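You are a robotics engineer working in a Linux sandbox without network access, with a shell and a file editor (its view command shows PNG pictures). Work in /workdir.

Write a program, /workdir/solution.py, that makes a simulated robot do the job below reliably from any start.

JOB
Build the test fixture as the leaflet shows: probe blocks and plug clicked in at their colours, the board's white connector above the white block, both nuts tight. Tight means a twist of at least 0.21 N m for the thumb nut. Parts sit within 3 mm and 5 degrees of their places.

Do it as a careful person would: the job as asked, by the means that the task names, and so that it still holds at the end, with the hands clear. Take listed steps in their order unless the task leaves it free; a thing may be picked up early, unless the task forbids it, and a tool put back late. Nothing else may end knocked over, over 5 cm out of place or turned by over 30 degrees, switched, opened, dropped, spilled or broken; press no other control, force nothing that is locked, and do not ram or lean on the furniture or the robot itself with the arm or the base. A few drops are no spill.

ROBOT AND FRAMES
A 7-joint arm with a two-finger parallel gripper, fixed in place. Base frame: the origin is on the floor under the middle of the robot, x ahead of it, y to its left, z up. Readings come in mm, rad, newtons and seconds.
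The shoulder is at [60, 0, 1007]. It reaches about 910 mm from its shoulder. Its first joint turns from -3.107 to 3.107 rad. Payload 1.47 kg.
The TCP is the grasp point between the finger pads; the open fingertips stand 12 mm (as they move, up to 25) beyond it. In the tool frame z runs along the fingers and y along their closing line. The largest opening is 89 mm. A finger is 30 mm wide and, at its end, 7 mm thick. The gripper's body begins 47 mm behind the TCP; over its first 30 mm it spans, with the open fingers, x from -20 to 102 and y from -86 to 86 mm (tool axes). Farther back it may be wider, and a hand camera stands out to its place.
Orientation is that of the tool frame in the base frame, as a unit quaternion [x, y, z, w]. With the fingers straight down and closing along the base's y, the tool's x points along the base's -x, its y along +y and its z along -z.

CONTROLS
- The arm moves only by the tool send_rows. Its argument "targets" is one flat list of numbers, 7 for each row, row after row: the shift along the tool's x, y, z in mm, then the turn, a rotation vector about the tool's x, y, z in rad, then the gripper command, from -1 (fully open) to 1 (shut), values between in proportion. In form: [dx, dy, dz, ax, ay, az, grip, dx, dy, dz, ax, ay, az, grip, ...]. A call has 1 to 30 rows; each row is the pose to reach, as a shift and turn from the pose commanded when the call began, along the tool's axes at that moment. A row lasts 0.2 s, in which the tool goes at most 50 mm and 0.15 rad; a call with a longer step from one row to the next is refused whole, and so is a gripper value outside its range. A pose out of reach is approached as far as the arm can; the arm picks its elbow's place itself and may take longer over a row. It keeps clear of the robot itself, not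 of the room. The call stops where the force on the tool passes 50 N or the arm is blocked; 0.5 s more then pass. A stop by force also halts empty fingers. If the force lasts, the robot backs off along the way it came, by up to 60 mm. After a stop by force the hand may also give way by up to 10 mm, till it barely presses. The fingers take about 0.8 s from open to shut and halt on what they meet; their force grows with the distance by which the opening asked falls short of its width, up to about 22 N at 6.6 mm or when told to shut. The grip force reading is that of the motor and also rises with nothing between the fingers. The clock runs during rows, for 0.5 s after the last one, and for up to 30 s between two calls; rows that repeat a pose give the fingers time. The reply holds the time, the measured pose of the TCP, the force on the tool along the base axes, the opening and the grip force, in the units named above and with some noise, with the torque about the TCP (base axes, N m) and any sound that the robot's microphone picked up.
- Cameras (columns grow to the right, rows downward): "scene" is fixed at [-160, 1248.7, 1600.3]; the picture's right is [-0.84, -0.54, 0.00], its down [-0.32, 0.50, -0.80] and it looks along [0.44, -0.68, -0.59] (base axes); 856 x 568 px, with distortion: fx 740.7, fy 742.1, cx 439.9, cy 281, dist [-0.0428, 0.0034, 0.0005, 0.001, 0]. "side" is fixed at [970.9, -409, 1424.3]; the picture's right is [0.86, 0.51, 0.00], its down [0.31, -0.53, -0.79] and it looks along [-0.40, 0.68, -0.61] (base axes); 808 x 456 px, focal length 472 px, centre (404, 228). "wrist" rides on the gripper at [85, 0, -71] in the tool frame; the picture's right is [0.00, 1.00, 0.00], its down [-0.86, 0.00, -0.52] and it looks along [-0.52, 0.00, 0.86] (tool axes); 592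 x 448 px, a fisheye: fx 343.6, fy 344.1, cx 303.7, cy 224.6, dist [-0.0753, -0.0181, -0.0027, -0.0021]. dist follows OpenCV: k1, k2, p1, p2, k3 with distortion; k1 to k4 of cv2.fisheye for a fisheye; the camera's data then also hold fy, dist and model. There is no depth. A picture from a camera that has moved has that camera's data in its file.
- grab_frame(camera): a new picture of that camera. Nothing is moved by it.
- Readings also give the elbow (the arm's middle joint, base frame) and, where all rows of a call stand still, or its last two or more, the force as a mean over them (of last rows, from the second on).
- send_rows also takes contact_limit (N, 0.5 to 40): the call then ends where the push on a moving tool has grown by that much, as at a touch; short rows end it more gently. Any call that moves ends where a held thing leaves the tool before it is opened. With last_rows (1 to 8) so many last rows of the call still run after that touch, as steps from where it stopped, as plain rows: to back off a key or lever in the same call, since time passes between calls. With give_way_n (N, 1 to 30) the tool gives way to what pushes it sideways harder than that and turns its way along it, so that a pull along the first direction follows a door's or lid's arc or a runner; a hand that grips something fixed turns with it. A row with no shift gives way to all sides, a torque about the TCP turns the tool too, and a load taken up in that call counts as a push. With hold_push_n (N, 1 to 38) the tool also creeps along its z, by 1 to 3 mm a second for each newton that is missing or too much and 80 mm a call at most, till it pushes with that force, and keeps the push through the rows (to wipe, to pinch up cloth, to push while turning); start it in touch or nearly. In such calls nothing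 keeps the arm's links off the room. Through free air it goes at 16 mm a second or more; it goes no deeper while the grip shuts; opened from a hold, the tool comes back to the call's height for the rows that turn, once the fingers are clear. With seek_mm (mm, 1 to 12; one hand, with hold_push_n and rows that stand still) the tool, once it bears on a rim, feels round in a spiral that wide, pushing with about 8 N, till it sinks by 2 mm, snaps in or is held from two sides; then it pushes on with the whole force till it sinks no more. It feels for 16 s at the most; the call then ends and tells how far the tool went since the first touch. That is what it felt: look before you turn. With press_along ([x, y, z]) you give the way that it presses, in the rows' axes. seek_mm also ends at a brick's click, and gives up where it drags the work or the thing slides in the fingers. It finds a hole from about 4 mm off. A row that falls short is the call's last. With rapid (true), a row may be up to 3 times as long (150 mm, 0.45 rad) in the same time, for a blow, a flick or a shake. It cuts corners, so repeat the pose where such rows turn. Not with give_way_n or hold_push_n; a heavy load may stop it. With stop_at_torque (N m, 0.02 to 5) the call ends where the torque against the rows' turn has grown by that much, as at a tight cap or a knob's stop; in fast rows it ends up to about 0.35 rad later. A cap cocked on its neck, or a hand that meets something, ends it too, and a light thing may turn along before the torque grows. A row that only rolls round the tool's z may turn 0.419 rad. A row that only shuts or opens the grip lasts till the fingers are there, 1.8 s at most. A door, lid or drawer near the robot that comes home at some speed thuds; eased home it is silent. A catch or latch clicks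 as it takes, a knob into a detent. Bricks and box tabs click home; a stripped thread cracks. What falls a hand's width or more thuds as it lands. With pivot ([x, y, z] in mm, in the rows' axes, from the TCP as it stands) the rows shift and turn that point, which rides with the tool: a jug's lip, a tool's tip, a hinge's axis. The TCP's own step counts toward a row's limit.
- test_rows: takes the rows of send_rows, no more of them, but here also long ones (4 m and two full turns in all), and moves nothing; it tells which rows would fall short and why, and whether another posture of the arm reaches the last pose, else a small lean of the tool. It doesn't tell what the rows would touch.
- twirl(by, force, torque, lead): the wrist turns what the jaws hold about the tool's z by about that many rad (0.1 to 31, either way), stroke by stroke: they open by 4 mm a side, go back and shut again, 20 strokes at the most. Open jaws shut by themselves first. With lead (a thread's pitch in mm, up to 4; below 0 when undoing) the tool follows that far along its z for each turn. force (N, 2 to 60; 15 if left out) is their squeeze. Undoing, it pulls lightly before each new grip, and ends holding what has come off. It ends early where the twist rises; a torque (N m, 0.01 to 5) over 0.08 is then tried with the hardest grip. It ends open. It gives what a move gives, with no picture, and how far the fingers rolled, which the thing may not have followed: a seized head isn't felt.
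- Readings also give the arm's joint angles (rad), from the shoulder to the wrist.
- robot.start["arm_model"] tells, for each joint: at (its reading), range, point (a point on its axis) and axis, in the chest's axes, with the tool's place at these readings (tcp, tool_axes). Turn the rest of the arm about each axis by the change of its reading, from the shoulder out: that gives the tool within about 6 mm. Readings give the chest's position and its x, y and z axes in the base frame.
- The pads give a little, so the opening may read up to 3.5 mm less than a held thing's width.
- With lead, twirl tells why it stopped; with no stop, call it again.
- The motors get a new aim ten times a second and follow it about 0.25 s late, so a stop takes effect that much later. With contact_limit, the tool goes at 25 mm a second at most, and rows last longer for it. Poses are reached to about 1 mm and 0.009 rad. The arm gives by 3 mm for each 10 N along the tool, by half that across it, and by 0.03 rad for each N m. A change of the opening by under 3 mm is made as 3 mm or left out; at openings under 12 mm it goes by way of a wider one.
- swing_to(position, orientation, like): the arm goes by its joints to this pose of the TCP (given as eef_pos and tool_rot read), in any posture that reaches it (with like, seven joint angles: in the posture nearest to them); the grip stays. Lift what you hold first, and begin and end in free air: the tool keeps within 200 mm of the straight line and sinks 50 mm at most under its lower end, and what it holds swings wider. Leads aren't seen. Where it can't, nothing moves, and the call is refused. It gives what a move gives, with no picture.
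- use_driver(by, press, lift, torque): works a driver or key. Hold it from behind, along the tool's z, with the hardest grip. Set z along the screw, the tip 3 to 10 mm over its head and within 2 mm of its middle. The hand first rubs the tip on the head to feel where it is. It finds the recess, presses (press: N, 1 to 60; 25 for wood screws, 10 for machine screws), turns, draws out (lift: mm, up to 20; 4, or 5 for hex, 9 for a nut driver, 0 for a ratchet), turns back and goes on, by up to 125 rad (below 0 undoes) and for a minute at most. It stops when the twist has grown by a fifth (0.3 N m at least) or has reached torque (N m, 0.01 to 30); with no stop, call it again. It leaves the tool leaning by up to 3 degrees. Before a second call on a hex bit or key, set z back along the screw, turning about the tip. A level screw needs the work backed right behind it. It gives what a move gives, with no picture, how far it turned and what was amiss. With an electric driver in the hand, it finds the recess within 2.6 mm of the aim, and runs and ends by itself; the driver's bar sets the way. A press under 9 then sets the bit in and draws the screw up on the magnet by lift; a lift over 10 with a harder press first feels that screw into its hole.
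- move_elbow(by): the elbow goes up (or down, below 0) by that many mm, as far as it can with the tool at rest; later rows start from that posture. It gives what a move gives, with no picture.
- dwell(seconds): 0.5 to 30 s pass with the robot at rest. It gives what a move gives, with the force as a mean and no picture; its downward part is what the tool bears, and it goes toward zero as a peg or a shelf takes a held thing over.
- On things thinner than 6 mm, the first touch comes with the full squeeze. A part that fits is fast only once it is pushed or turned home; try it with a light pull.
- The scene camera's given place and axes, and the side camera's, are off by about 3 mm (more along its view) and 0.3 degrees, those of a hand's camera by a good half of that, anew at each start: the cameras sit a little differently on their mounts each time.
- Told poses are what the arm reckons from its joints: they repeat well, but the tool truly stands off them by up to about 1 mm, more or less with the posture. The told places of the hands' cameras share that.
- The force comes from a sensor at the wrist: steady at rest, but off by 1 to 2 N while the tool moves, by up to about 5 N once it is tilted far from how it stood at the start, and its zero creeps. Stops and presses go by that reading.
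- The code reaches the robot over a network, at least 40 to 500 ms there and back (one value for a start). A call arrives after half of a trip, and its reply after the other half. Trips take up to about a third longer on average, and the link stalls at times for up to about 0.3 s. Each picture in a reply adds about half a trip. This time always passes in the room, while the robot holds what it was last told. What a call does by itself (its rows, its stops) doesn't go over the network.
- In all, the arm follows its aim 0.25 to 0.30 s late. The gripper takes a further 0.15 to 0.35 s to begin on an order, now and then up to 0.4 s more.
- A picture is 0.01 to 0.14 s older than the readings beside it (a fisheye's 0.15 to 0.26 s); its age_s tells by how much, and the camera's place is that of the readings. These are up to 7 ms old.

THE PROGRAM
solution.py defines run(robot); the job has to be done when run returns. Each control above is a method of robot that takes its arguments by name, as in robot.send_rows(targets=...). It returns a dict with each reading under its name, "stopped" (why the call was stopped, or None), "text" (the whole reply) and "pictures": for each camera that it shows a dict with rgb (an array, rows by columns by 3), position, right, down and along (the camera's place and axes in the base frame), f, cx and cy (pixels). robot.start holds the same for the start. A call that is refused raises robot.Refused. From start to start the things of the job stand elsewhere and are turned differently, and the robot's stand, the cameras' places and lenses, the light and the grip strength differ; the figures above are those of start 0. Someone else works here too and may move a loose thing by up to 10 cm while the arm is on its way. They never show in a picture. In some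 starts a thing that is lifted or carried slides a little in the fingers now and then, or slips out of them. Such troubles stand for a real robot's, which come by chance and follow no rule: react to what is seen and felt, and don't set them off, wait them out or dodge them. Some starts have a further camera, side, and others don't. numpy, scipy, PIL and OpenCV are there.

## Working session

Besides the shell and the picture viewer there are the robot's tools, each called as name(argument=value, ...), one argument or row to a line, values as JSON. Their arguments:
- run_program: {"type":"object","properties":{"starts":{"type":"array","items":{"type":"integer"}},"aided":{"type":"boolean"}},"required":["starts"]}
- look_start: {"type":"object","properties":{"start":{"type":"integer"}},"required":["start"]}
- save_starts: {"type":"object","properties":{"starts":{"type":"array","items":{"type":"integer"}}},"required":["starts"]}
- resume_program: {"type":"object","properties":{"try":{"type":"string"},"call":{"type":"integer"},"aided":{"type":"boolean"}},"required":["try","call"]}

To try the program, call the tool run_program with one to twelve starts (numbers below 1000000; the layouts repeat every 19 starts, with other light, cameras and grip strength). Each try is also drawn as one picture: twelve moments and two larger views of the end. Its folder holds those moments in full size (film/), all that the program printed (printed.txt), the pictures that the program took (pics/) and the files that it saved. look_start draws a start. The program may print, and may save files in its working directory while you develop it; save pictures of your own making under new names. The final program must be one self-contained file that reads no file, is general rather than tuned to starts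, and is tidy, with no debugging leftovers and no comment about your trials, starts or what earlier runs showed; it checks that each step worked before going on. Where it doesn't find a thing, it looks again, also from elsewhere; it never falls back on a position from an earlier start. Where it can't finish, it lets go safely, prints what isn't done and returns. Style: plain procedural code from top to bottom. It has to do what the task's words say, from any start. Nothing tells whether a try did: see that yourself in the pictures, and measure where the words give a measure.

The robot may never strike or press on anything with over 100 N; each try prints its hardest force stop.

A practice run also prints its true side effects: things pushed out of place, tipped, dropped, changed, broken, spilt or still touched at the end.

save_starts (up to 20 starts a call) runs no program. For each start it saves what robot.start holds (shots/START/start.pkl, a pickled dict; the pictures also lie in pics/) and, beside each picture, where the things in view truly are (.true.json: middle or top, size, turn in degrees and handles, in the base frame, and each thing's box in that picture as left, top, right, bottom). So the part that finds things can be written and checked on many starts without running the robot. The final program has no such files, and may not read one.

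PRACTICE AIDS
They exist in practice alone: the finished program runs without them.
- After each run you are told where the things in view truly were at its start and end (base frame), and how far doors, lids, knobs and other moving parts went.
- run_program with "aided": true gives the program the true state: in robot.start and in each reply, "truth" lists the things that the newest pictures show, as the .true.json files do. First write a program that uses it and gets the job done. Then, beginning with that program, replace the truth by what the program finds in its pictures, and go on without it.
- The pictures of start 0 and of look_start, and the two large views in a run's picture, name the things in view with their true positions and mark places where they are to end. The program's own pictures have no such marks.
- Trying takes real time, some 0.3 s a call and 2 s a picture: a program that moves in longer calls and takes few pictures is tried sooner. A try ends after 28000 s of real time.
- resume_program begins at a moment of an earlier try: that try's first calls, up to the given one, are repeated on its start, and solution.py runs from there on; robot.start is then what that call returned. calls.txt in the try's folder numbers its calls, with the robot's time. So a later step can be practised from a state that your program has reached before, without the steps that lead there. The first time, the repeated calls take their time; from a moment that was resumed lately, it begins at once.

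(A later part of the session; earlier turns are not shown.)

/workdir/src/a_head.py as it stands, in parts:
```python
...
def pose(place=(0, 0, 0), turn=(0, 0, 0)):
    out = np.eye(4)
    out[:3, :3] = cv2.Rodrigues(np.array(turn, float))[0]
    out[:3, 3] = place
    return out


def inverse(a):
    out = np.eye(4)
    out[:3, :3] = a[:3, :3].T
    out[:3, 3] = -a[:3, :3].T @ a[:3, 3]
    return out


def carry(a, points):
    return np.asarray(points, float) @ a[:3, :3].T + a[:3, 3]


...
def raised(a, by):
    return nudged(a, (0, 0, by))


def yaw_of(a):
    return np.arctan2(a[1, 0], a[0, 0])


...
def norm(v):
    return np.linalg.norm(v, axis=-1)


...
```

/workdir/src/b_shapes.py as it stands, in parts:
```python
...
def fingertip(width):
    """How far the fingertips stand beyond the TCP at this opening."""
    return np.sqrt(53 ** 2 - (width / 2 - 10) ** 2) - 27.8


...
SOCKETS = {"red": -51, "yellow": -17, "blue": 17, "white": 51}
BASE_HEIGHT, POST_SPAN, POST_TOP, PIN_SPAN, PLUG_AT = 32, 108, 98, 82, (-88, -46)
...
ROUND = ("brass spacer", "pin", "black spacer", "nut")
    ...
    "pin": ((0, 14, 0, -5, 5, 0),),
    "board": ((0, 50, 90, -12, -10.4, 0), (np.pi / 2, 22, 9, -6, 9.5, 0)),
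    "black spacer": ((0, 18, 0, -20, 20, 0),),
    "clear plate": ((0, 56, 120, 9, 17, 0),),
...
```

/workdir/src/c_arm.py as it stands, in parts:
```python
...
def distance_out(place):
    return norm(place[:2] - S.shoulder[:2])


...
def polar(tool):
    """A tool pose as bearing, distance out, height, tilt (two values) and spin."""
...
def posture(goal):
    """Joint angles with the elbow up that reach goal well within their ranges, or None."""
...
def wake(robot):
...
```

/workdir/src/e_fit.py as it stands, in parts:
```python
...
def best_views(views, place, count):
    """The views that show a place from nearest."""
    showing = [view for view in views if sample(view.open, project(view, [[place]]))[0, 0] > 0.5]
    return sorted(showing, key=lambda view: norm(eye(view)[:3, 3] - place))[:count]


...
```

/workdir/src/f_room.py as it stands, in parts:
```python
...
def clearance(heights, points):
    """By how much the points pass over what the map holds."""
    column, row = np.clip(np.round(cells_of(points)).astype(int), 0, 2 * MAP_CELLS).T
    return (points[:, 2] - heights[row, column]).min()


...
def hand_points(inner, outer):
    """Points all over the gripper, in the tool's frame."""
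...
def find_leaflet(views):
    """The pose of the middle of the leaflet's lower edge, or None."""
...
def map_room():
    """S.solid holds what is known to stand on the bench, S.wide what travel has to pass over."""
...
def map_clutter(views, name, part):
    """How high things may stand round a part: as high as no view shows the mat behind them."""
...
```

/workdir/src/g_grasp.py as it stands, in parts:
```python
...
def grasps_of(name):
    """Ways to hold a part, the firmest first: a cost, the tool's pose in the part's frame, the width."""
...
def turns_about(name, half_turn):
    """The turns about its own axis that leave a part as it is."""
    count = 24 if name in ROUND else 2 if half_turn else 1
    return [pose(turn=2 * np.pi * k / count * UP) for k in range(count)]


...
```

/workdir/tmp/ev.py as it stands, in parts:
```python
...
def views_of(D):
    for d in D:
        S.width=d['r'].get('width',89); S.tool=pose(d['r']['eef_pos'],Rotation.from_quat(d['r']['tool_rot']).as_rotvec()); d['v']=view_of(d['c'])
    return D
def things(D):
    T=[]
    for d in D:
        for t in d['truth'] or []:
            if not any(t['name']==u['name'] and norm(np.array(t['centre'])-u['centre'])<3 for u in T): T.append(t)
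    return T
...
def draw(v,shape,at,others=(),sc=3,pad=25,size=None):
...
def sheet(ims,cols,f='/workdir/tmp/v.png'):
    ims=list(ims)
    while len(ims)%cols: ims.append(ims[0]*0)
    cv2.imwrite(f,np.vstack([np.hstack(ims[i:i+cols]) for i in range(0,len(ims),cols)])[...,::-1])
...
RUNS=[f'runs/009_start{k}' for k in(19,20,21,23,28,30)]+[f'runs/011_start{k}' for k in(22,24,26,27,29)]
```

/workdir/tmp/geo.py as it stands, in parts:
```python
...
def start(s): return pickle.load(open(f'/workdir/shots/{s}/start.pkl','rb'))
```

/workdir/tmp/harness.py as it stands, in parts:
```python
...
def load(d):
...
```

```bash
cd /workdir; cat src/f_room.py src/g_grasp.py
```

```text
# ---------------------------------------------------------------- obstacles, as maps of heights

def flat_map(height):
    return np.full((2 * MAP_CELLS + 1, 2 * MAP_CELLS + 1), height, np.float32)


def cells_of(points):
    return (points[..., :2] - S.shoulder[:2]) / CELL + MAP_CELLS


def stamp(heights, solids, at):
    """Raises the map to the tops of these solids."""
    for solid in solids:
        if not solid.hole:
            points = carry(at, solid.points)
            mask = np.zeros(heights.shape, np.uint8)
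            cv2.fillConvexPoly(mask, cv2.convexHull(np.int32(16 * cells_of(points))), 1, shift=4)
            inside = cv2.dilate(mask, np.ones((3, 3), np.uint8)) > 0
            heights[inside] = np.maximum(heights[inside], points[:, 2].max())


def clearance(heights, points):
    """By how much the points pass over what the map holds."""
    column, row = np.clip(np.round(cells_of(points)).astype(int), 0, 2 * MAP_CELLS).T
    return (points[:, 2] - heights[row, column]).min()


@lru_cache(None)
def hand_points(inner, outer):
    """Points all over the gripper, in the tool's frame."""
    points = []
    for solid in hand_shape(inner, outer).solids:
        low, high = solid.points.min(0), solid.points.max(0)
        spacing = 4 if high[2] > -20 else 8 if high[2] > -60 else 14
        grid = np.stack(np.meshgrid(*[np.linspace(a, b, int((b - a) / spacing) + 2) for a, b in zip(low, high)]), -1)
        points.append(grid[((grid == low) | (grid == high)).any(-1)])
    return np.vstack(points)


def find_leaflet(views):
    """The pose of the middle of the leaflet's lower edge, or None."""
    grid = flat_grid(S.shoulder, MAP_CELLS * CELL, CELL)
    white, mat = (from_above(views, paint, grid, TABLE) for paint in ("white", "mat"))
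    spots = np.array([around(angle, out, TABLE) for angle in np.arange(-2, 2, 0.012) for out in range(400, 950, 6)])
    along = np.linspace(-200, 200, 11)
    probes = ((white, along + 7j), (white, along + 40j), (mat, along - 7j),
              (mat, np.array([-220 + 5j, 220 + 5j])), (white, np.array([-202 + 8j, 202 + 8j])))
    best, found = 3.2, None
    for turn in np.arange(-0.7, 0.7, 0.025):
        yaws = bearing(spots.T) + turn - np.pi / 2
        answer = 0
        for plan, offsets in probes:
            shifts = np.exp(1j * yaws)[:, None] * offsets
            answer = answer + sample(plan, cells_of(spots[:, None, :2] + np.dstack([shifts.real, shifts.imag]))).mean(1)
        if answer.max() > best:
            best, found = answer.max(), pose(spots[answer.argmax()], yaws[answer.argmax()] * UP)
    return found


def map_room():
    """S.solid holds what is known to stand on the bench, S.wide what travel has to pass over."""
    S.solid, S.wide = flat_map(TABLE), flat_map(TABLE + CLUTTER)
    if S.leaflet is not None:
        slabs = [box((450, 215 - 15 * k), 0, 26 * (k + 1), at=(0, 100 + 7.5 * k)) for k in range(10)]
        for heights in (S.solid, S.wide):
            stamp(heights, slabs, S.leaflet)
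    stamp(S.solid, [rod(190, 0, 400)], pose((*S.shoulder[:2], TABLE)))
    if S.base is not None:
        stamp(S.wide, [box((280, 100), 0, POST_TOP + 3), box((290, 164), 0, 45)], S.base)
        stamp(S.solid, [*SHAPES["base"].solids, box((130, 39), 0, 11), box((43, 19), 0, 11, at=PLUG_AT)], S.base)
        for name, place in S.placed:
            stamp(S.solid, SHAPES[name].solids + EXTRAS.get(name, ()), S.base @ place)


def map_clutter(views, name, part):
    """How high things may stand round a part: as high as no view shows the mat behind them."""
    middle = np.round(cells_of(part[:3, 3])).astype(int).clip(100, 2 * MAP_CELLS - 100)
    grid = flat_grid(S.shoulder[:2] + (middle - MAP_CELLS) * CELL, 100 * CELL, CELL)
    levels = np.arange(3, CLUTTER, 6.0)
    free = np.zeros((len(levels), *grid.shape[:2]), bool)
    for view in views:
        own = covered(view, SHAPES[name].solids + EXTRAS.get(name, ()), part, 3)
        empty = np.maximum(cv2.blur(paint_of(view, "mat"), (3, 3)), own)
        _, labels, sizes, _ = cv2.connectedComponentsWithStats(np.uint8(paint_of(view, "white") > 0.5))
        long = np.hypot(sizes[:, 2], sizes[:, 3]) > 100
        holder = cv2.dilate(np.float32(long[labels] & (labels > 0)), np.ones((5, 5)))
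        for k, level in enumerate(levels):
            pixels = project(view, np.dstack([grid, np.full(grid.shape[:2], TABLE + level)]))
            free[k] |= sample(np.maximum(empty, holder * (level > HOLDER_HEIGHT)) * view.open, pixels) > 0.4
    heights = flat_map(TABLE + CLUTTER)
    if S.base is not None:
        heights[on_base(flat_grid(S.shoulder, MAP_CELLS * CELL, CELL))] = TABLE
    window = heights[middle[1] - 100:middle[1] + 101, middle[0] - 100:middle[0] + 101]
    window[:] = np.minimum(window, TABLE + np.where(free, 0, levels[:, None, None] + 3).max(0))
    return heights


def on_base(places, margin=0):
    local = (places[..., :2] - S.base[:2, 3]) @ S.base[:2, :2]
    return (np.abs(local) < np.array([125, 62]) + margin).all(-1)


# ---------------------------------------------------------------- travel

def arc(begin, end):
    """Poses in polar form from begin to end, a row apart."""
    change = np.abs(end - begin)
    far = np.hypot(change[0] * max(begin[1], end[1]), change[1])
    turned = abs(end[0] - begin[0] + end[5] - begin[5]) + norm(change[3:5])
    turned += change[0] * max(norm(begin[3:5]), norm(end[3:5]))
    count = int(max(1, np.ceil(far / 42), np.ceil(turned / 0.135)))
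    return [begin + (end - begin) * k / count for k in range(1, count + 1)]


def way_to(goal):
    """Poses that lead round the robot and over all obstacles to a place straight above goal."""
    begin, end = polar(S.aim), polar(goal)
    if abs(begin[5]) > 2.4 and begin[5] * S.joints[6] > 0:
        begin[5] -= 2 * np.pi * np.sign(begin[5])
    body = hand_points(int(S.width), int(max(S.width, FULL_OPENING * (1 - S.grip) / 2)))
    if S.held:
        body = np.vstack([body, carry(S.held.pose, SHAPES[S.held.name].points)])
    for inner in (np.inf, 560, 440):
        corners = [begin, *[np.r_[p[0], min(p[1], inner), p[2:]] for p in (begin, end) if p[1] > inner], end]
        path = np.array([begin] + [p for a, b in zip(corners, corners[1:]) for p in arc(a, b)])
        path[1:-1, 2] = min(begin[2], end[2])
        need = path[:, 2] + [max(0, HEADROOM - clearance(S.wide, carry(from_polar(*p), body))) for p in path]
        apart = np.abs(np.subtract.outer(*[np.arange(len(path))] * 2))
        path[:, 2] = (need - 24 * np.maximum(apart - 1, 0)).max(1)
        aims = [from_polar(*p) for p in path]
        if all(posture(aim) is not None for aim in aims[::-4]):
            return aims
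    raise Trouble("no free way was found")


def travel(goal):
    """Goes to a pose in free air and comes to rest there."""
    raise_elbow()
    for _ in range(3):
        aims = way_to(goal)
        if aims[0][2, 3] > S.aim[2, 3] + 1:
            move(aims[0])
        stopped = follow(aims[1:] + aims[-1:])
        if not stopped:
            if aims[-1][2, 3] > goal[2, 3] + 0.1:
                move(goal)
            return
        if "force" in stopped:
            break
        raise_elbow()
    raise Trouble(f"the arm stopped on its way: {stopped}")


def in_reach(goal):
    """Whether the open hand can be at goal, clear of everything."""
    return clearance(S.wide, carry(goal, hand_points(89, 89))) > 10 and posture(goal) is not None


# ---------------------------------------------------------------- looking

def snap():
    """A picture of the wrist camera, once the arm is at rest."""
    send([S.aim] * 2)
    return view_of(S.robot.grab_frame(camera="wrist")["pictures"]["wrist"])


def camera_over(place, yaw, lean):
    """The tool pose that puts the camera at place."""
    tool = hand_down(0, yaw, lean)
    return nudged(tool, place - carry(tool, MOUNT[:3, 3]))


def views_from(poses, count):
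    """Pictures from the first count of these poses that can be reached."""
    views = []
    set_opening(FULL_OPENING, wait=False)
    for goal in poses:
        if len(views) < count and in_reach(goal):
            try:
                travel(goal)
                views.append(snap())
            except Trouble:
                pass
    return views


def look_at(place):
    """Two close views of a place, from different sides."""
    poses, heading, out = [], bearing(place), distance_out(place)
    for side, back in ((55, 0), (-55, 0), (110, 30), (-110, 30), (0, 90), (110, 120), (-110, 120), (0, 180)):
        stand = np.clip(out, 375, 770) - back
        lens = around(heading + side / stand, stand, TABLE + LOOK_HEIGHT)
        lean = np.clip(-0.35 - np.arctan2(out - stand, LOOK_HEIGHT), -0.7, 0)
        poses.append(camera_over(lens, heading, lean))
    views = views_from(poses, 2)
    if len(views) < 2:
        raise Trouble("no view of the place could be had")
    return views


def survey(shift):
    """Looks down on all of the mat that is within reach. shift (rad) moves the viewpoints."""
    scene = view_of(S.robot.grab_frame(camera="scene")["pictures"]["scene"])
    mat = np.float32(teal(tints(scene.image)))
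    spread = np.array([[x, y, 0] for x in range(-90, 91, 30) for y in range(-90, 91, 30)])
    poses = []
    for out, lean, angles in ((420, -0.45, range(-105, 106, 30)), (650, -0.55, range(100, -101, -20))):
        for angle in np.radians(angles) + shift:
            if sample(mat, project(scene, around(angle, out - 30, TABLE) + spread)[None]).mean() > 0.1:
                poses.append(camera_over(around(angle, out, TABLE + SURVEY_HEIGHT), angle, lean))
    S.survey = views_from(poses, len(poses))


def measure_base():
    """Finds the base, and fits its pose together with the wrist camera's seat to views all round."""
    for shift in (0, 0.17, -0.08):
        survey(shift)
        if S.leaflet is None:
            S.leaflet = find_leaflet(S.survey)
        found = find("base", S.survey, S.shoulder, 950)
        if not found or found[0][1] < 0.4:
            continue
        S.base = pose((*found[0][0][:2, 3], TABLE + BASE_HEIGHT), yaw_of(found[0][0]) * UP)
        map_room()
        middle = S.base[:3, 3]
        poses = [hand_down(middle + height * UP, bearing(middle) + spin, lean) for spin, lean, height in
                 ((-2.4, -0.1, 160), (-1.2, -0.3, 190), (0, -0.5, 170), (1.2, 0, 155), (2.4, -0.2, 190),
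                  (1.8, 0, 230), (0.6, 0, 230), (-0.6, 0, 230), (-1.8, 0, 230))]
        views = views_from(poses, 5) + best_views(S.survey, middle, 3)
        S.base, score = fit(SHAPES["base"], S.base, views, (10, 10, 0.03, 2e-4, 2e-4, 0.1),
                            (12, 8, 5, 3, 3, 2, 2, 2), others=placed_shapes(), mount=True)
        if score > 0.55 and len(views) > 4:
            return map_room()
    raise Trouble("the fixture's base was not found")


def placed_shapes():
    return [(SHAPES[name], S.base @ place) for name, place in S.placed]


def loose_parts(name, views, middle, half):
    return [(at, score) for at, score in find(name, views, middle, half) if not on_base(at[:3, 3])]


def locate(name):
    """The pose of a loose part of this name, and the close views that show it."""
    for shift in (None, 0.17, -0.08, 0.08):
        if shift is not None:
            survey(shift)
        if shift is not None or name not in S.leads:
            found = loose_parts(name, S.survey, S.shoulder, 950)
            S.leads[name] = [at[:3, 3] for at, score in found[:4] if score > 0.45]
        while S.leads[name]:
            lead = S.leads[name].pop(0)
            for _ in range(2):
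                views = look_at(lead)
                found = loose_parts(name, views, lead, 190)
                if not found or found[0][1] < 0.45:
                    break
                at, score = found[0]
                if norm((at[:3, 3] - lead)[:2]) < 45:
                    if score > SURE.get(name, 0.72):
                        return at, views
                    break
                lead = at[:3, 3]
    raise Trouble(f"no {name} was found")


# ---------------------------------------------------------------- choosing a grasp

@lru_cache(None)
def grasps_of(name):
    """Ways to hold a part, the firmest first: a cost, the tool's pose in the part's frame, the width."""
    grasps = []
    for turn, width, half, low, high, extra in GRIPS[name]:
        face = np.stack(np.meshgrid(np.linspace(-half, half, int(half) + 1), [0],
                                    np.linspace(low, high, int(high - low) + 2)), -1).reshape(-1, 3)
        offsets = np.arange(-90, 91, 10) if half > 50 else np.arange(-12, 13, 4)
        leans = (0,) if name == "nut" else np.arange(-12, 5) * np.pi / 24
        for lean, offset, depth in product(leans, offsets, np.arange(high - 20, high + 3, 1.5)):
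            tool = hand_down((offset, 0, depth), 0, lean) @ pose((0, 0, -fingertip(width)))
            on_pad = carry(inverse(tool), face)
            inside = np.minimum(15 - np.abs(on_pad[:, 0]), fingertip(width) - on_pad[:, 2])
            touch = (inside > 0.5) & (on_pad[:, 2] > fingertip(width) - 22)
            if touch.any() and inside[touch].max() > 2.5:
                span = norm(np.ptp(face[touch], axis=0))
                cost = (extra + 2 * abs(lean) + 12 / inside[touch].max() + 6 / (span + 1)
                        + abs(on_pad[touch, 0].mean()) / 10 + (face[touch, 0].mean() / (span + 5)) ** 2
                        + abs(offset) / 60 + abs(depth - high + 12) / 40)
                grasps.append((cost, pose(turn=turn * UP) @ tool, width))
    return sorted(grasps, key=lambda grasp: grasp[0])


def turns_about(name, half_turn):
    """The turns about its own axis that leave a part as it is."""
    count = 24 if name in ROUND else 2 if half_turn else 1
    return [pose(turn=2 * np.pi * k / count * UP) for k in range(count)]


def arm_cost(tool, rise):
    """How awkward it is for the arm to be at this pose and to rise from it."""
    joints = posture(tool)
    if joints is None or posture(raised(tool, rise)) is None:
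        return np.inf
    return 0.05 * abs(joints[6]) + 0.5 * (abs(joints[6]) > 2.75) + 0.5 * abs(joints[2])


def cheapest(options, rise):
    """Of (cost, tool pose, anything), the one that costs least with the arm's trouble added."""
    best = (np.inf, None, None)
    for cost, tool, item in sorted(options, key=lambda option: option[0] + 0.05 * abs(polar(option[1])[5]))[:8]:
        if cost + 0.05 * abs(polar(tool)[5]) < best[0]:
            best = min(best, (cost + arm_cost(tool, rise), tool, item), key=lambda option: option[0])
    return best


def choose_grasp(name, part, clutter, goals, avoid):
    """How to take a part so that it can be set down at one of the goals, or None.

    Grasps near the tool poses in avoid have failed and are kept for last."""
    best, plan = np.inf, None
    ends = [part, part @ pose(turn=(np.pi, 0, 0))] if name in ROUND and abs(part[2, 2]) < 0.5 else [part]
    for cost, grasp, width in grasps_of(name):
        if cost > min(best, 12):
            break
        takes = []
        for end, turn in product(ends, turns_about(name, True)):
            tool = end @ turn @ grasp
            if tool[2, 2] > -0.3 or distance_out(carry(tool, (0, 0, -WRIST_BACK))) > WRIST_REACH:
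                continue
            failed = any(norm(gap(tool, other)[1]) < 0.4 for other in avoid)
            for spare, extra in ((16, 0), (8, 0.4)):
                points = carry(tool, hand_points(width, width + spare))
                if clearance(S.solid, points) > 1.2:
                    snag = max(0, 0.5 - clearance(clutter, points))
                    takes.append((extra + 2 * failed + min(snag, 1) + snag / 4 + 2 * (1 + tool[2, 2]), tool,
                                  (width + spare, end)))
                    if not snag:
                        break
        sides = [[take for take in takes if name != "board" or (take[1][:3, 1] @ (part @ grasp)[:3, 1] > 0) == same]
                 for same in ((True, False) if name == "board" else (True,))]
        for takes in sides:
            if not takes or cost + min(take[0] for take in takes) > best:
                continue
            hold = inverse(part) @ takes[0][1] if name == "board" else grasp
            sets = [(0, goal @ turn @ hold, None) for goal in goals for turn in turns_about(name, name != "board")]
            sets = [option for option in sets
                    if clearance(S.solid, carry(option[1], hand_points(width, width + RELEASE))) > 1.2]
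            set_cost, set_tool, _ = cheapest(sets, 100)
            take_cost, tool, item = cheapest(takes, 70) if np.isfinite(set_cost) else (np.inf, None, None)
            if cost + take_cost + set_cost < best:
                best = cost + take_cost + set_cost
                plan = SimpleNamespace(take=tool, opening=item[0], width=width, held=inverse(hold),
                                       goal=set_tool @ inverse(hold), cost=best)
    return plan
```

```bash
cd /workdir; cat tmp/harness.py tmp/ev.py tmp/t11.py; cat tmp/proto.py; cat tmp/aided_all.py; cat tmp/truth.py
```

```text
import sys, pickle, time, numpy as np, glob
np.set_printoptions(suppress=True,linewidth=200,precision=2)
def source(skip=()):
    return ''.join(open(f).read() for f in sorted(glob.glob('/workdir/src/*.py')) if not any(k in f for k in skip))
class Spy:
    def __init__(s,robot):
        s._r=robot; s.start=robot.start; s.Refused=robot.Refused; s.last=robot.start; s.meta=[]; s.tag=''; s.truth=robot.start.get('truth'); s.n=0
    def __getattr__(s,name):
        f=getattr(s._r,name)
        def call(**kw):
            r=f(**kw); s.n+=1
            if r.get('truth'): s.truth=r['truth']
            if name=='grab_frame':
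                s.meta.append(dict(tag=s.tag,cam=kw['camera'],call=s.n,truth=r.get('truth'),r={k:v for k,v in s.last.items() if k in('eef_pos','tool_rot','width','joint angles','time_s')}))
                pickle.dump(s.meta,open('meta.pkl','wb'))
            elif 'eef_pos' in r: s.last=r
            return r
        return call
def load(d):
    import json,cv2
    meta=pickle.load(open(d+'/meta.pkl','rb')); out=[]
    fs=[f for f in sorted(glob.glob(d+'/pics/*.png'),key=lambda f:int(f.split('/')[-1].split('_')[0])) if not f.split('/')[-1].startswith('000')]
    fs=fs[len(fs)-len(meta):] if len(fs)>len(meta) else fs
    for m,f in zip(meta,fs):
        c=json.load(open(f[:-3]+'json'))
        for k in('position','right','down','along','dist'):
            if k in c: c[k]=np.array(c[k],float)
        c['rgb']=cv2.imread(f)[...,::-1].copy(); out.append(dict(m,c=c,file=f))
    return out
import sys; sys.path.insert(0,'/workdir/tmp')
from harness import *
exec(source()); S.mount_error=np.eye(4); S.width=89
TN={'base':'fixture base','plug':'orange coding plug','brass spacer':'short brass spacer','carrier':'brown carrier plate','pin':'locating pin','board':'sample board','black spacer':'long black spacer','clear plate':'clear pressure plate','nut':'thumb nut',**{c+' block':c+' probe block' for c in SOCKETS}}
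def views_of(D):
    for d in D:
        S.width=d['r'].get('width',89); S.tool=pose(d['r']['eef_pos'],Rotation.from_quat(d['r']['tool_rot']).as_rotvec()); d['v']=view_of(d['c'])
    return D
def things(D):
    T=[]
    for d in D:
        for t in d['truth'] or []:
            if not any(t['name']==u['name'] and norm(np.array(t['centre'])-u['centre'])<3 for u in T): T.append(t)
    return T
def err(name,at,T):
    c=[t for t in T if t['name']==TN[name]]
    if not c: return None,np.array([999,0,0]),0,0
    t=min(c,key=lambda t:norm(np.array(t['centre'])-at[:3,3])); e=at[:3,3]-t['centre']+(33*UP if name=='base' else 0)
    per=360 if name in('base','board') else 180
    dy=0 if name in ROUND else (np.degrees(yaw_of(at))-t['yaw']+per/2)%per-per/2
    return t,e,dy,np.degrees(np.arccos(min(1,abs(at[2,2]))))-t['tilt']
def draw(v,shape,at,others=(),sc=3,pad=25,size=None):
    P,sl,off,w,ag=edges_in(v,shape,at,2,others); uv=project(v,P); al=project(v,carry(at,shape.points))
    lo=np.clip(al.min(0)-pad,0,[560,420]).astype(int); hi=np.clip(al.max(0)+pad,lo+10,v.image.shape[1::-1]).astype(int)
    if size: sc=min(size/(hi-lo))
    im=cv2.resize(v.image[lo[1]:hi[1],lo[0]:hi[0]].clip(0,255).astype(np.uint8),None,fx=sc,fy=sc,interpolation=cv2.INTER_CUBIC)
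    for p,a,ww in zip(uv,ag,w):
        col=((255,255,0) if ww>.2 else (120,120,120)) if np.isnan(a) else (0,255,0) if a>.5 else (255,0,255)
        cv2.circle(im,tuple(((p-lo+.5)*sc).astype(int)),1,col,-1)
    if size:
        o=np.zeros((size,size,3),np.uint8); o[:im.shape[0],:im.shape[1]]=im[:size,:size]; return o
    return im
def sheet(ims,cols,f='/workdir/tmp/v.png'):
    ims=list(ims)
    while len(ims)%cols: ims.append(ims[0]*0)
    cv2.imwrite(f,np.vstack([np.hstack(ims[i:i+cols]) for i in range(0,len(ims),cols)])[...,::-1])
def label(im,s): cv2.putText(im,s,(2,12),0,.42,(255,255,0)); return im
RUNS=[f'runs/009_start{k}' for k in(19,20,21,23,28,30)]+[f'runs/011_start{k}' for k in(22,24,26,27,29)]
exec(open('/workdir/tmp/ev.py').read())
from geo import start
st=start(0); wake(SimpleNamespace(start=st)); print(S.arm.range.T)
for z in(760,830,945):
  for lean in(0,-.26,-.52,-.8,-1.2):
    r=400
    while r<1000 and posture(hand_down(around(.3,r,z),.3,lean)) is not None: r+=4
    T=hand_down(around(.3,r,z),.3,lean); print(z,lean,r,int(distance_out(carry(T,(0,0,-260)))),end=' | ')
  print()
t0=time.time(); posture(hand_down(around(.3,500,800),2.3,0)); print(time.time()-t0); t0=time.time(); posture(hand_down(around(.3,900,800),2.3,0)); print(time.time()-t0)
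for sp in np.arange(2.8,3.5,.1): print(round(sp,1),posture(hand_down(around(0,450,800),sp,0)))
for n in GRIPS:
    t0=time.time(); g=grasps_of(n); print(n,len(g),f'{time.time()-t0:.1f}',[round(x[0],2) for x in g[:3]],g[0][1][:3,3],g[0][2])
print(len(hand_points(34,50)))
def tip(w): return 25.2-(53-np.sqrt(53**2-((w-20)/2)**2))
def tp(t,z=None):
    c=np.array(t['centre'],float)
    if z is not None: c[2]=z
    return pose(c,(0,0,np.radians(t['yaw'])))
def rep(tag):
    r=S.reply; print(tag,np.round(S.tool[:3,3],1),'F',np.round(S.force,1),'w',S.width,'|',(r['stopped'] or '')[:70], r.get('heard'), r.get('the tool went since the first touch'))
def snap(tag): S.robot.tag=tag; S.robot.grab_frame(camera='wrist')
def best(opts):
    c=[]
    for o in opts:
        j=posture(o)
        if j is not None: c.append((abs(j[6]),o))
    return min(c,key=lambda x:x[0])[1] if c else opts[0]
def relook(t):
    c=np.array(t['centre'],float); a=bearing(c)
    sweep(hand_down(around(a,np.clip(distance_out(c),290,660),945),a)); snap('look '+t['name'])
    return min([u for u in S.robot.truth if u['name']==t['name']] or [t],key=lambda u:norm(np.array(u['centre'])-c))
def pick(g,w,z=945):
    a=g.copy(); a[2,3]=z
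    S.grip=1-2*min(89,w+16)/89; sweep(a); 
    move(raised(g,25)); settle(raised(g,25)); st=move(g,contact_limit=8)
    S.grip=1; send([S.aim]); rep('grip '+str(st))
    held=S.tool.copy(); move(a); return held
def over(goal,h,tag):
    a=goal.copy(); a[2,3]=max(945,goal[2,3]+h+10)
    sweep(a); move(raised(goal,h)); settle(raised(goal,h),0.3); rep('over '+tag); snap('over '+tag)
def leave(w,tag):
    set_opening(w); a=S.aim.copy(); a[2,3]=945; move(a); snap('done '+tag)
import sys; sys.path.insert(0,'/workdir/tmp')
from harness import *
exec(source()); exec(open('/workdir/tmp/proto.py').read())
def run(robot):
    robot=Spy(robot); wake(robot); S.table=740; S.mount_error=np.eye(4); T=list(robot.truth); S.robot=robot
    def th(n): return [t for t in T if n in t['name']]
    note(robot.move_elbow(by=250)); pi=np.pi
    B=tp(th('base')[0],772); by=yaw_of(B)
    t=relook(th('plug')[0]); c=np.array(t['centre']); c[2]=740+14+tip(38); y=np.radians(t['yaw'])+np.pi/2
    g=hand_down(c,y+(pi if distance_out(np.array(th('base')[0]['centre']))<480 else 0)); pick(g,38); snap('held plug')
    goal=hand_down(carry(B,[-88,-46,16+tip(38)]),by-np.pi/2); over(goal,16,'plug')
    st=move(raised(goal,-3),step=2,contact_limit=4); rep('touch'); 
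    st=send([S.aim]*5,hold_push_n=25,seek_mm=4); rep('push'); leave(50,'plug')
    for n,x in (('red',-51),('yellow',-17),('blue',17),('white',51)):
        t=relook(th(n+' probe')[0]); c=np.array(t['centre']); c[2]=740+12+tip(34); y=np.radians(t['yaw'])
        pick(best([hand_down(c,y),hand_down(c,y+np.pi)]),34); snap('held '+n)
        goal=hand_down(carry(B,[x,0,14+tip(34)]),by+(0 if x<0 else np.pi)); over(goal,16,n)
        st=move(raised(goal,-3),step=2,contact_limit=4); rep('touch'); 
        st=send([S.aim]*5,hold_push_n=25,seek_mm=4); rep('push'); leave(48,n)
    def round_pick(t,tips,w):
        t=relook(t); c=np.array(t['centre']); c[2]=t['foot_top_z'][0]+tips+tip(w); pick(hand_down(c,bearing(c)),w,990 if w==18 else 945); snap('held '+t['name'])
    def side(x,z): 
        p=carry(B,[x,0,0]); p[2]=z; return best([hand_down(p,by),hand_down(p,by+pi)])
    for t,x in zip(th('brass'),(-108,108)):
        round_pick(t,12,18); goal=side(x,870+12+25); over(goal,6,'brass')
        move(raised(goal,-10),step=2,contact_limit=3); rep('touch')
        if S.reply['stopped']: send([S.aim]*5,hold_push_n=8,seek_mm=4); rep('seek')
        a=S.aim.copy(); a[2,3]=828; move(a,step=5,contact_limit=6); rep('down'); snap('low'); set_opening(30); rep('let go'); leave(34,'brass')
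    def plate_pick(t,w,tips,off,yaws):
        t=relook(t); P=tp(t,t['foot_top_z'][0]+tips+tip(w)); g=best([P@hand_down((-off*np.cos(k),0,0),k) for k in yaws]); pick(g,w,960); snap('held '+t['name']); return wrapped(yaw_of(g)-yaw_of(P))
    plate_pick(th('carrier')[0],56,-1,10,(0,pi))
    goal=best([B@hand_down((-10*np.cos(k),0,98-1+tip(56)),k) for k in (0,pi)]); over(goal,6,'carrier')
    move(raised(goal,-12),step=2,contact_limit=3); rep('touch')
    if S.reply['stopped']: send([S.aim]*5,hold_push_n=8,seek_mm=4); rep('seek')
    a=S.aim.copy(); a[2,3]=794-1+tip(56)-2; move(a,step=4,contact_limit=6); rep('down'); leave(70,'carrier')
    for t,x in zip(th('pin'),(-82,82)):
        round_pick(t,9,14); goal=side(x,802+9+25); over(goal,5,'pin')
        move(raised(goal,-10),step=2,contact_limit=3); rep('touch')
        send([S.aim]*5,hold_push_n=12,seek_mm=4); rep('seek'); leave(26,'pin')
    k=plate_pick(th('board')[0],50,-2,0,(0,pi))
    goal=B@hand_down((0,0,40-2+tip(50)),k); over(goal,14,'board')
    move(raised(goal,-2),step=2,contact_limit=3); rep('touch')
    send([S.aim]*5,hold_push_n=8,seek_mm=4); rep('seek'); leave(64,'board')
    for t,x in zip(th('black'),(-108,108)):
        round_pick(t,22,18); goal=side(x,870+22+25); over(goal,6,'black')
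        move(raised(goal,-10),step=2,contact_limit=3); rep('touch')
        if S.reply['stopped']: send([S.aim]*5,hold_push_n=8,seek_mm=4); rep('seek')
        a=S.aim.copy(); a[2,3]=802+22+25-2; move(a,step=4,contact_limit=4); rep('down'); leave(34,'black')
    plate_pick(th('clear')[0],56,26,0,(0,pi))
    goal=best([B@hand_down((0,0,98-2+tip(56)),k) for k in (0,pi)]); over(goal,6,'clear')
    move(raised(goal,-12),step=2,contact_limit=3); rep('touch')
    if S.reply['stopped']: send([S.aim]*5,hold_push_n=8,seek_mm=4); rep('seek')
    a=S.aim.copy(); a[2,3]=842-2+tip(56)-2; move(a,step=3,contact_limit=5); rep('down'); leave(70,'clear')
    nuts=th('nut'); print(len(nuts))
    round_pick(nuts[0],3,30); goal=side(-108,870+3+25); over(goal,6,'nut')
    move(raised(goal,-12),step=2,contact_limit=3); rep('touch'); print('calls',robot.n)
import json
def truth(s):
    th=[]
    for c in ['scene','side','wrist']:
        try: d=json.load(open(f'/workdir/shots/{s}/pics/000_{c}.true.json'))
        except Exception as e: continue
        for t in d['things']:
            if not any(t['name']==u['name'] and t['centre']==u['centre'] for u in th): th.append(t)
    return th
```

View /workdir/start0/pics/000_scene.png

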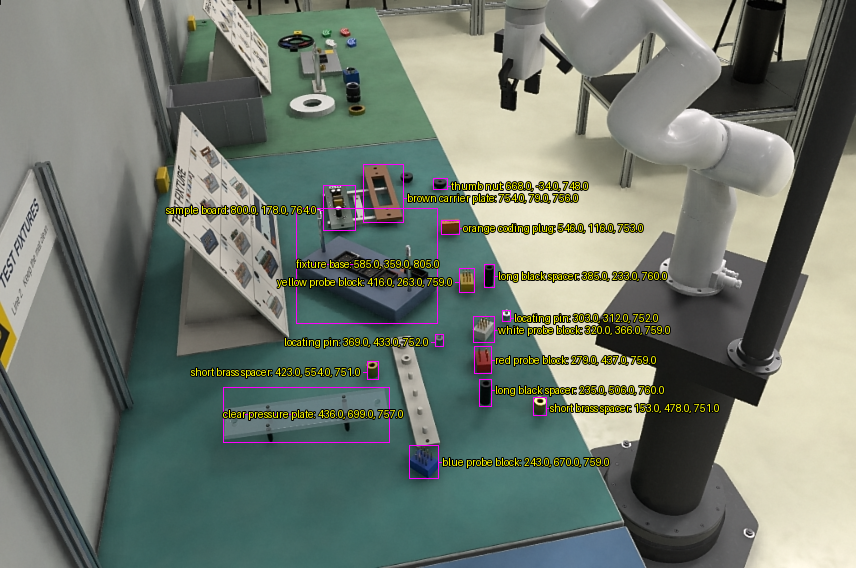

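```bash
cd /workdir; python - <<'E'
import re
s=open('src/g_grasp.py').read()
a=s.index('def turns_about'); 
s=s[:a]+'''def turns_about(name):
    """The turns about its own axis that leave a part as it is."""
    count = 24 if name in ROUND else 1 if name == "board" else 2
    return [pose(turn=2 * np.pi * k / count * UP) for k in range(count)]


def arm_cost(tool, rise):
    """How awkward it is for the arm to be at this pose and to rise from it."""
    joints = posture(tool)
    if joints is None or posture(raised(tool, rise)) is None:
        return np.inf
    return 0.05 * abs(joints[6]) + 0.5 * (abs(joints[6]) > 2.75) + 0.5 * abs(joints[2])


def cheapest(options, rise):
    """Of (cost, tool pose, opening), the one that costs least with the arm's trouble added."""
    best = (np.inf, None, None)
    bounds = [cost + 0.05 * abs(polar(tool)[5]) for cost, tool, _ in options]
    for k in np.argsort(bounds)[:8]:
        cost, tool, opening = options[k]
        if bounds[k] < best[0]:
            best = min(best, (cost + arm_cost(tool, rise), tool, opening), key=lambda option: option[0])
    return best


def possible(tool):
    return tool[2, 2] < -0.3 and distance_out(carry(tool, (0, 0, -WRIST_BACK))) < WRIST_REACH


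def ways_to_take(name, part, grasp, width, clutter, avoid):
    """The tool poses that have this grasp on a part, each with a cost and an opening."""
    ends = [part, part @ pose(turn=(np.pi, 0, 0))] if name in ROUND and abs(part[2, 2]) < 0.5 else [part]
    ways = []
    for tool in filter(possible, [end @ turn @ grasp for end in ends for turn in turns_about(name)]):
        cost = 2 * (1 + tool[2, 2]) + 2 * any(norm(gap(tool, other)[1]) < 0.4 for other in avoid)
        for spare, extra in ((16, 0), (8, 0.4)):
            points = carry(tool, hand_points(width, width + spare))
            if clearance(S.solid, points) > 1.2:
                snag = max(0, 0.5 - clearance(clutter, points))
                ways.append((cost + extra + min(snag, 1) + snag / 4, tool, width + spare))
                if not snag:
                    break
    return ways


def ways_to_set(name, goal, grasp, width):
    """The tool poses that hold a part at goal with this grasp and have room to let go."""
    tools = filter(possible, [goal @ turn @ grasp for turn in turns_about(name)])
    return [(0, tool, width + RELEASE) for tool in tools
            if clearance(S.solid, carry(tool, hand_points(width, width + RELEASE))) > 1.2]


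def choose_grasp(name, part, goal, clutter, avoid):
    """How to take a part so that it can be set down at goal, or None.

    Grasps near the tool poses in avoid have failed and are kept for last."""
    best, plan = 14, None
    for cost, grasp, width in grasps_of(name):
        if cost > best:
            break
        sets = ways_to_set(name, goal, grasp, width)
        takes = ways_to_take(name, part, grasp, width, clutter, avoid) if sets else []
        takes = [way for way in takes if cost + way[0] < best]
        take_cost, take, opening = cheapest(takes, 70)
        set_cost, tool, _ = cheapest(sets, 100) if cost + take_cost < best else (np.inf, None, None)
        if cost + take_cost + set_cost < best:
            best = cost + take_cost + set_cost
            plan = SimpleNamespace(take=take, opening=opening, width=width, held=inverse(grasp),
                                   goal=tool @ inverse(grasp), cost=best)
    return plan
'''
open('src/g_grasp.py','w').write(s)
s=open('src/b_shapes.py').read()
s=s.replace('''    "board": ((0, 50, 90, -12, -10.4, 0), (np.pi / 2, 22, 9, -6, 9.5, 0)),
''','''    "board": ((0, 50, 90, -12, -10.4, 0), (np.pi, 50, 90, -12, -10.4, 0),
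              (np.pi / 2, 22, 9, -6, 9.5, 0), (-np.pi / 2, 22, 9, -6, 9.5, 0)),
''')
open('src/b_shapes.py','w').write(s)
E
cat tmp/t6.py | head -40; python - <<'E'
import pickle
c=pickle.load(open('/workdir/tmp/cal.pkl','rb')); print(type(c), list(c)[:3]); print(c[list(c)[0]])
E
cat tmp/geo.py | head -30; ls shots
```

```text
exec(open('/workdir/tmp/ev.py').read())
CAL=pickle.load(open('tmp/cal.pkl','rb')); NT={v:k for k,v in TN.items()}; RES={}; ims=[]; FITS=[]
for r in RUNS:
    D=views_of(load(r)); T=things(D); B=[d['v'] for d in D if d['tag']=='base'];V=[d['v'] for d in D if d['tag']=='survey']
    S.mount_error=np.eye(4); at=CAL[r][1]; at=pose([*at[:2,3],772],(0,0,yaw_of(at)))
    at,sc=fit(SHAPES['base'],at,B+best_views(V,at[:3,3],3),(10,10,.03,2e-4,2e-4,.1),(8,5,3,3,2,2,2),mount=True); CAL[r]=(S.mount_error,at)
    L=[d for d in D if d['tag'].startswith('look')]; i=0
    while i+1<len(L):
        if L[i]['tag']!=L[i+1]['tag']: i+=1; continue
        name=NT[L[i]['tag'][5:]]; vs=[L[i]['v'],L[i+1]['v']]; Tn=things(L[i:i+2]); i+=2
        c=[t for t in Tn if t['name']==TN[name]]
        if not c: continue
        t0=min(c,key=lambda t:norm(np.array(t['centre'])-eye(vs[0])[:3,3])); F=find(name,vs,np.array(t0['centre'])+7,150)
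        good=[(a,s) for a,s in F if norm(err(name,a,[t0])[1])<8]; bad=[s for a,s in F if norm(err(name,a,Tn)[1])>=8]
        if not good: print('MISS',r[-2:],name,t0['centre'],t0['tilt'],bad[:2]); 
        else:
            a,s=good[0]; t,e,dy,dt=err(name,a,[t0]); RES.setdefault(name,[]).append([*e,dy,dt,s,max(bad+[0])]); FITS.append((r,name,a,t0,[L[i-2]['file'],L[i-1]['file']]))
            if norm(e)>2.5 or abs(dt)>2 or s<.62 or s<max(bad+[0])+.1:
                print(r[-2:],name,e,f'{dy:.1f} {dt:.1f} tilt {t["tilt"]} sc {s:.2f} bad {max(bad+[0]):.2f}'); ims+=[label(draw(v,SHAPES[name],a,size=310,pad=14),r[-2:]+name) for v in vs]
for n,x in RES.items(): x=np.array(x); print(f'{n:13s}',len(x),'mean',x[:,:5].mean(0),'std',x[:,:5].std(0),'sc',np.array([x[:,5].min(),x[:,5].mean(),x[:,6].max()]))
pickle.dump(CAL,open('tmp/cal.pkl','wb')); pickle.dump(FITS,open('tmp/fits.pkl','wb')); sheet(ims[:30],6)
<class 'dict'> ['runs/009_start19', 'runs/009_start20', 'runs/009_start21']
(array([[ 0.99999274,  0.00110249,  0.00364846,  0.74551668],
       [-0.00111953,  0.99998846,  0.00467215, -0.47189952],
       [-0.00364326, -0.00467621,  0.99998243, -0.41554376],
       [ 0.        ,  0.        ,  0.        ,  1.        ]]), array([[ 9.98109294e-01,  6.14640954e-02, -4.23981687e-05,
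         5.85256291e+02],
       [-6.14640930e-02,  9.98109294e-01,  5.65678428e-05,
         3.59260079e+02],
       [ 4.57948975e-05, -5.38549246e-05,  9.99999998e-01,
         7.71997014e+02],
       [ 0.00000000e+00,  0.00000000e+00,  0.00000000e+00,
         1.00000000e+00]]))
import numpy as np, cv2, pickle, json
from scipy.spatial.transform import Rotation as Rot
def project(c, P):
    P=np.asarray(P,float); d=P-np.asarray(c['position'])
    x=d@np.asarray(c['right']); y=d@np.asarray(c['down']); z=d@np.asarray(c['along'])
    k=c.get('dist'); m=c.get('model')
    if m=='fisheye':
        r=np.hypot(x,y)+1e-9; t=np.arctan2(r,z); t2=t*t
        s=t*(1+t2*(k[0]+t2*(k[1]+t2*(k[2]+t2*k[3]))))/r
        a,b=x*s,y*s
    else:
        a,b=x/z,y/z
        if k is not None:
            r2=a*a+b*b; g=1+r2*(k[0]+r2*(k[1]+r2*k[4]))
            a,b=a*g+2*k[2]*a*b+k[3]*(r2+2*a*a), b*g+k[2]*(r2+2*b*b)+2*k[3]*a*b
    return np.stack([c['cx']+c['f']*a,c['cy']+c.get('fy',c['f'])*b],-1)
def ray(c,uv):
    uv=np.asarray(uv,float).reshape(-1,1,2)
    K=np.array([[c['f'],0,c['cx']],[0,c.get('fy',c['f']),c['cy']],[0,0,1]])
    if c.get('model')=='fisheye': n=cv2.fisheye.undistortPoints(uv,K,np.array(c['dist'],float))
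    else: n=cv2.undistortPoints(uv,K,np.array(c.get('dist',[0]*5),float))
    n=n.reshape(-1,2)
    d=n[:,:1]*np.asarray(c['right'])+n[:,1:]*np.asarray(c['down'])+np.asarray(c['along'])
    return d/np.linalg.norm(d,axis=1,keepdims=True)
def onz(c,uv,z):
    d=ray(c,uv); p=np.asarray(c['position'])
    return p+d*((z-p[2])/d[:,2:])
def tri(obs):
    A=np.zeros((3,3));b=np.zeros(3)
    for c,uv in obs:
0
1
10
11
12
13
14
15
16
17
18
19
2
20
24
27
3
38
4
5
57
6
7
8
9
```

```bash
cd /workdir; cat >> src/b_shapes.py <<'E'

# The leaflet's steps: a part and its place in the fixture's frame.
STEPS = [
    ("plug", (*PLUG_AT, 15)),
    *[(f"{colour} block", (x, 0, 21)) for colour, x in SOCKETS.items()],
    *[("brass spacer", (x, 0, 11)) for x in (-POST_SPAN, POST_SPAN)],
    ("carrier", (0, 0, 26)),
    *[("pin", (x, 0, 35)) for x in (-PIN_SPAN, PIN_SPAN)],
    ("board", (0, 0, 52)),
    *[("black spacer", (x, 0, 50)) for x in (-POST_SPAN, POST_SPAN)],
    ("clear plate", (0, 0, 61)),
    *[("nut", (x, 0, 86)) for x in (-POST_SPAN, POST_SPAN)],
]
# How far above its place a part first meets the fixture.
ENTRY = {"plug": 10, **{f"{colour} block": 10 for colour in SOCKETS}, "brass spacer": 98, "carrier": 76,
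         "pin": 7.5, "board": 7.5, "black spacer": 68, "clear plate": 28, "nut": 20}
E
cat > tmp/t12.py <<'E'
exec(open('/workdir/tmp/ev.py').read())
from geo import start
wake(SimpleNamespace(start=start(0)))
CAL=pickle.load(open('tmp/cal.pkl','rb')); FITS=pickle.load(open('tmp/fits.pkl','rb'))
for r in (RUNS if len(sys.argv)<2 else [x for x in RUNS if x[-2:] in sys.argv[1:]]):
    D=views_of(load(r)); S.survey=[d['v'] for d in D if d['tag']=='survey']; byf={d['file']:d['v'] for d in D}
    S.mount_error,S.base=CAL[r]; t0=time.time(); S.leaflet=find_leaflet(S.survey); S.placed=[]
    print(r,'leaflet',None if S.leaflet is None else (S.leaflet[:2,3],round(np.degrees(yaw_of(S.leaflet)))),f'{time.time()-t0:.1f}s',[(t['centre'],t['yaw']) for t in things(D) if 'leaf' in t['name']])
    F=[f for f in FITS if f[0]==r]
    for name,place in STEPS:
        map_room(); f=next((f for f in F if f[1]==name),None)
        if f:
            F=[g for g in F if g is not f]; part=f[2]; vs=[byf[x] for x in f[4]]
            t0=time.time(); cl=map_clutter(vs+best_views(S.survey,part[:3,3],3),name,part); t1=time.time()
            p=choose_grasp(name,part,S.base@pose(place),cl,[]); t2=time.time()
            if p is None: print('  ',name,'NONE',part[:3,3],f'{t2-t1:.1f}')
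            else:
                g=inverse(p.held); tipw=carry(g,(0,0,fingertip(p.width)))
                snag=clearance(cl,carry(p.take,hand_points(p.width,p.opening)))
                print(f'   {name:13s} cost {p.cost:.1f} w {p.width}/{p.opening} tip {tipw} lean {np.degrees(np.arccos(-g[2,2])):.0f} take tilt {np.degrees(np.arccos(min(1,-p.take[2,2]))):.0f} spin {polar(p.take)[5]:.1f}->{polar(p.goal@g)[5]:.1f} clr {snag:.1f} r {distance_out(part[:3,3]):.0f} t {t1-t0:.1f}+{t2-t1:.1f}')
        S.placed.append((name,pose(place)))
E
python tmp/t12.py 19 23 24
```

```text
runs/009_start19 leaflet (array([751.26, 417.99]), -45) 2.6s []
   plug          cost 1.4 w 38/54 tip [ 0.  0. -1.] lean 0 take tilt 0 spin -1.1->-2.3 clr 12.6 r 500 t 0.1+0.4
   red block     cost 2.3 w 34/50 tip [ 0.  0. -8.] lean 0 take tilt 0 spin -0.4->-0.7 clr 7.5 r 489 t 0.1+0.4
   blue block    cost 2.4 w 34/50 tip [ 0.  0. -8.] lean 0 take tilt 0 spin 0.2->2.5 clr 9.6 r 695 t 0.1+0.4
   brass spacer  cost 2.9 w 18/34 tip [ 0.   0.  -1.5] lean 23 take tilt 22 spin -1.3->-0.3 clr 3.7 r 662 t 0.2+0.8
   carrier       cost 1.4 w 56/72 tip [-10.    0.  -11.5] lean 0 take tilt 0 spin -0.9->-0.7 clr 3.6 r 698 t 0.1+0.5
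   pin           cost 2.4 w 14/30 tip [ 0.  0. -3.] lean 0 take tilt 0 spin 0.1->-0.7 clr 9.4 r 532 t 0.1+0.3
   board         cost 1.9 w 22/38 tip [ 0.   0.  -4.5] lean 15 take tilt 14 spin 0.6->0.9 clr 14.7 r 761 t 0.1+1.1
   black spacer  cost 1.3 w 18/34 tip [0.  0.  4.5] lean 0 take tilt 0 spin -0.0->0.0 clr 23.6 r 400 t 0.1+0.1
   clear plate   cost 2.1 w 56/72 tip [0. 0. 3.] lean 23 take tilt 23 spin -0.3->-0.7 clr 14.2 r 794 t 0.2+0.6
runs/009_start23 leaflet (array([697.71, 354.89]), -51) 2.4s []
   yellow block  cost 2.3 w 34/50 tip [ 0.  0. -8.] lean 0 take tilt 0 spin -1.0->0.7 clr 10.1 r 368 t 0.1+0.4
   white block   cost 2.4 w 34/50 tip [ 0.  0. -8.] lean 0 take tilt 0 spin -1.5->-2.5 clr 10.0 r 441 t 0.1+0.4
   brass spacer  cost 2.9 w 18/34 tip [ 0.   0.  -1.5] lean 23 take tilt 22 spin -1.6->-1.0 clr 3.0 r 655 t 0.1+0.6
   carrier       cost 2.1 w 56/64 tip [-10.    0.  -11.5] lean 8 take tilt 7 spin -0.7->0.7 clr 2.8 r 754 t 0.1+0.1
   pin           cost 2.4 w 14/30 tip [ 0.  0. -3.] lean 0 take tilt 0 spin 0.1->0.7 clr 9.7 r 480 t 0.1+0.2
   board NONE [891.19  29.87 758.18] 0.9
   black spacer  cost 1.3 w 18/34 tip [0.  0.  4.5] lean 0 take tilt 0 spin -0.0->-0.0 clr 22.6 r 586 t 0.1+0.0
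   clear plate   cost 1.2 w 56/72 tip [0.  0.  1.5] lean 0 take tilt 0 spin 1.5->0.7 clr 18.7 r 569 t 0.1+0.0
   nut           cost 1.7 w 30/46 tip [ 0.  0. -3.] lean 0 take tilt 0 spin 0.4->-0.0 clr 1.5 r 661 t 0.1+0.1
runs/011_start24 leaflet (array([672.57, -64.15]), -89) 2.5s []
   plug          cost 2.0 w 14/30 tip [ 8.  0. -1.] lean 0 take tilt 0 spin 0.3->-1.5 clr 16.9 r 395 t 0.1+0.2
   red block     cost 2.3 w 34/50 tip [ 0.  0. -8.] lean 0 take tilt 0 spin -0.1->-1.5 clr 9.2 r 542 t 0.1+0.1
   blue block    cost 2.4 w 34/50 tip [ 0.  0. -8.] lean 0 take tilt 0 spin 0.9->1.8 clr 9.8 r 458 t 0.1+0.1
   brass spacer  cost 7.9 w 18/34 tip [0.  0.  1.5] lean 60 take tilt 30 spin 2.9->-1.6 clr -1.7 r 493 t 0.1+3.2
   carrier       cost 1.8 w 56/64 tip [-10.    0.  -11.5] lean 0 take tilt 0 spin -0.8->-1.4 clr 4.0 r 552 t 0.1+0.1
   pin           cost 2.4 w 14/30 tip [ 0.  0. -3.] lean 0 take tilt 0 spin 0.1->-1.5 clr 8.5 r 364 t 0.1+0.2
   board         cost 1.2 w 22/38 tip [ 0.   0.  -4.5] lean 0 take tilt 1 spin 0.7->0.2 clr 18.2 r 619 t 0.1+0.0
   black spacer  cost 1.3 w 18/34 tip [0.  0.  4.5] lean 0 take tilt 0 spin 0.0->-0.0 clr 23.8 r 337 t 0.1+0.0
   clear plate   cost 2.4 w 56/72 tip [-10.  -0.   3.] lean 23 take tilt 22 spin -0.4->-1.4 clr 14.1 r 693 t 0.1+0.2
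```

```bash
cd /workdir; cat > tmp/t13.py <<'E'
exec(open('/workdir/tmp/ev.py').read())
CAL=pickle.load(open('tmp/cal.pkl','rb')); FITS=pickle.load(open('tmp/fits.pkl','rb')); ims=[]
for r in ('runs/009_start23','runs/009_start28','runs/011_start24'):
    D=views_of(load(r)); byf={d['file']:d['v'] for d in D}; S.mount_error,S.base=CAL[r]
    f=next(f for f in FITS if f[0]==r and f[1]=='board'); print(r,f[2][:3,3],np.degrees(yaw_of(f[2])),f[2][:3,2])
    for x in f[4]: ims.append(draw(byf[x],SHAPES['board'],f[2],size=480,pad=50))
sheet(ims,3)
E
python tmp/t13.py
```

```text
runs/009_start23 [891.19  29.87 758.18] -132.60951813357784 [ 0.19 -0.17  0.97]
runs/009_start28 [845.47 179.04 760.52] -77.74878352915512 [-0.06  0.07  1.  ]
runs/011_start24 [ 540.33 -390.84  763.05] -89.93232227212677 [-0.02  0.    1.  ]
```

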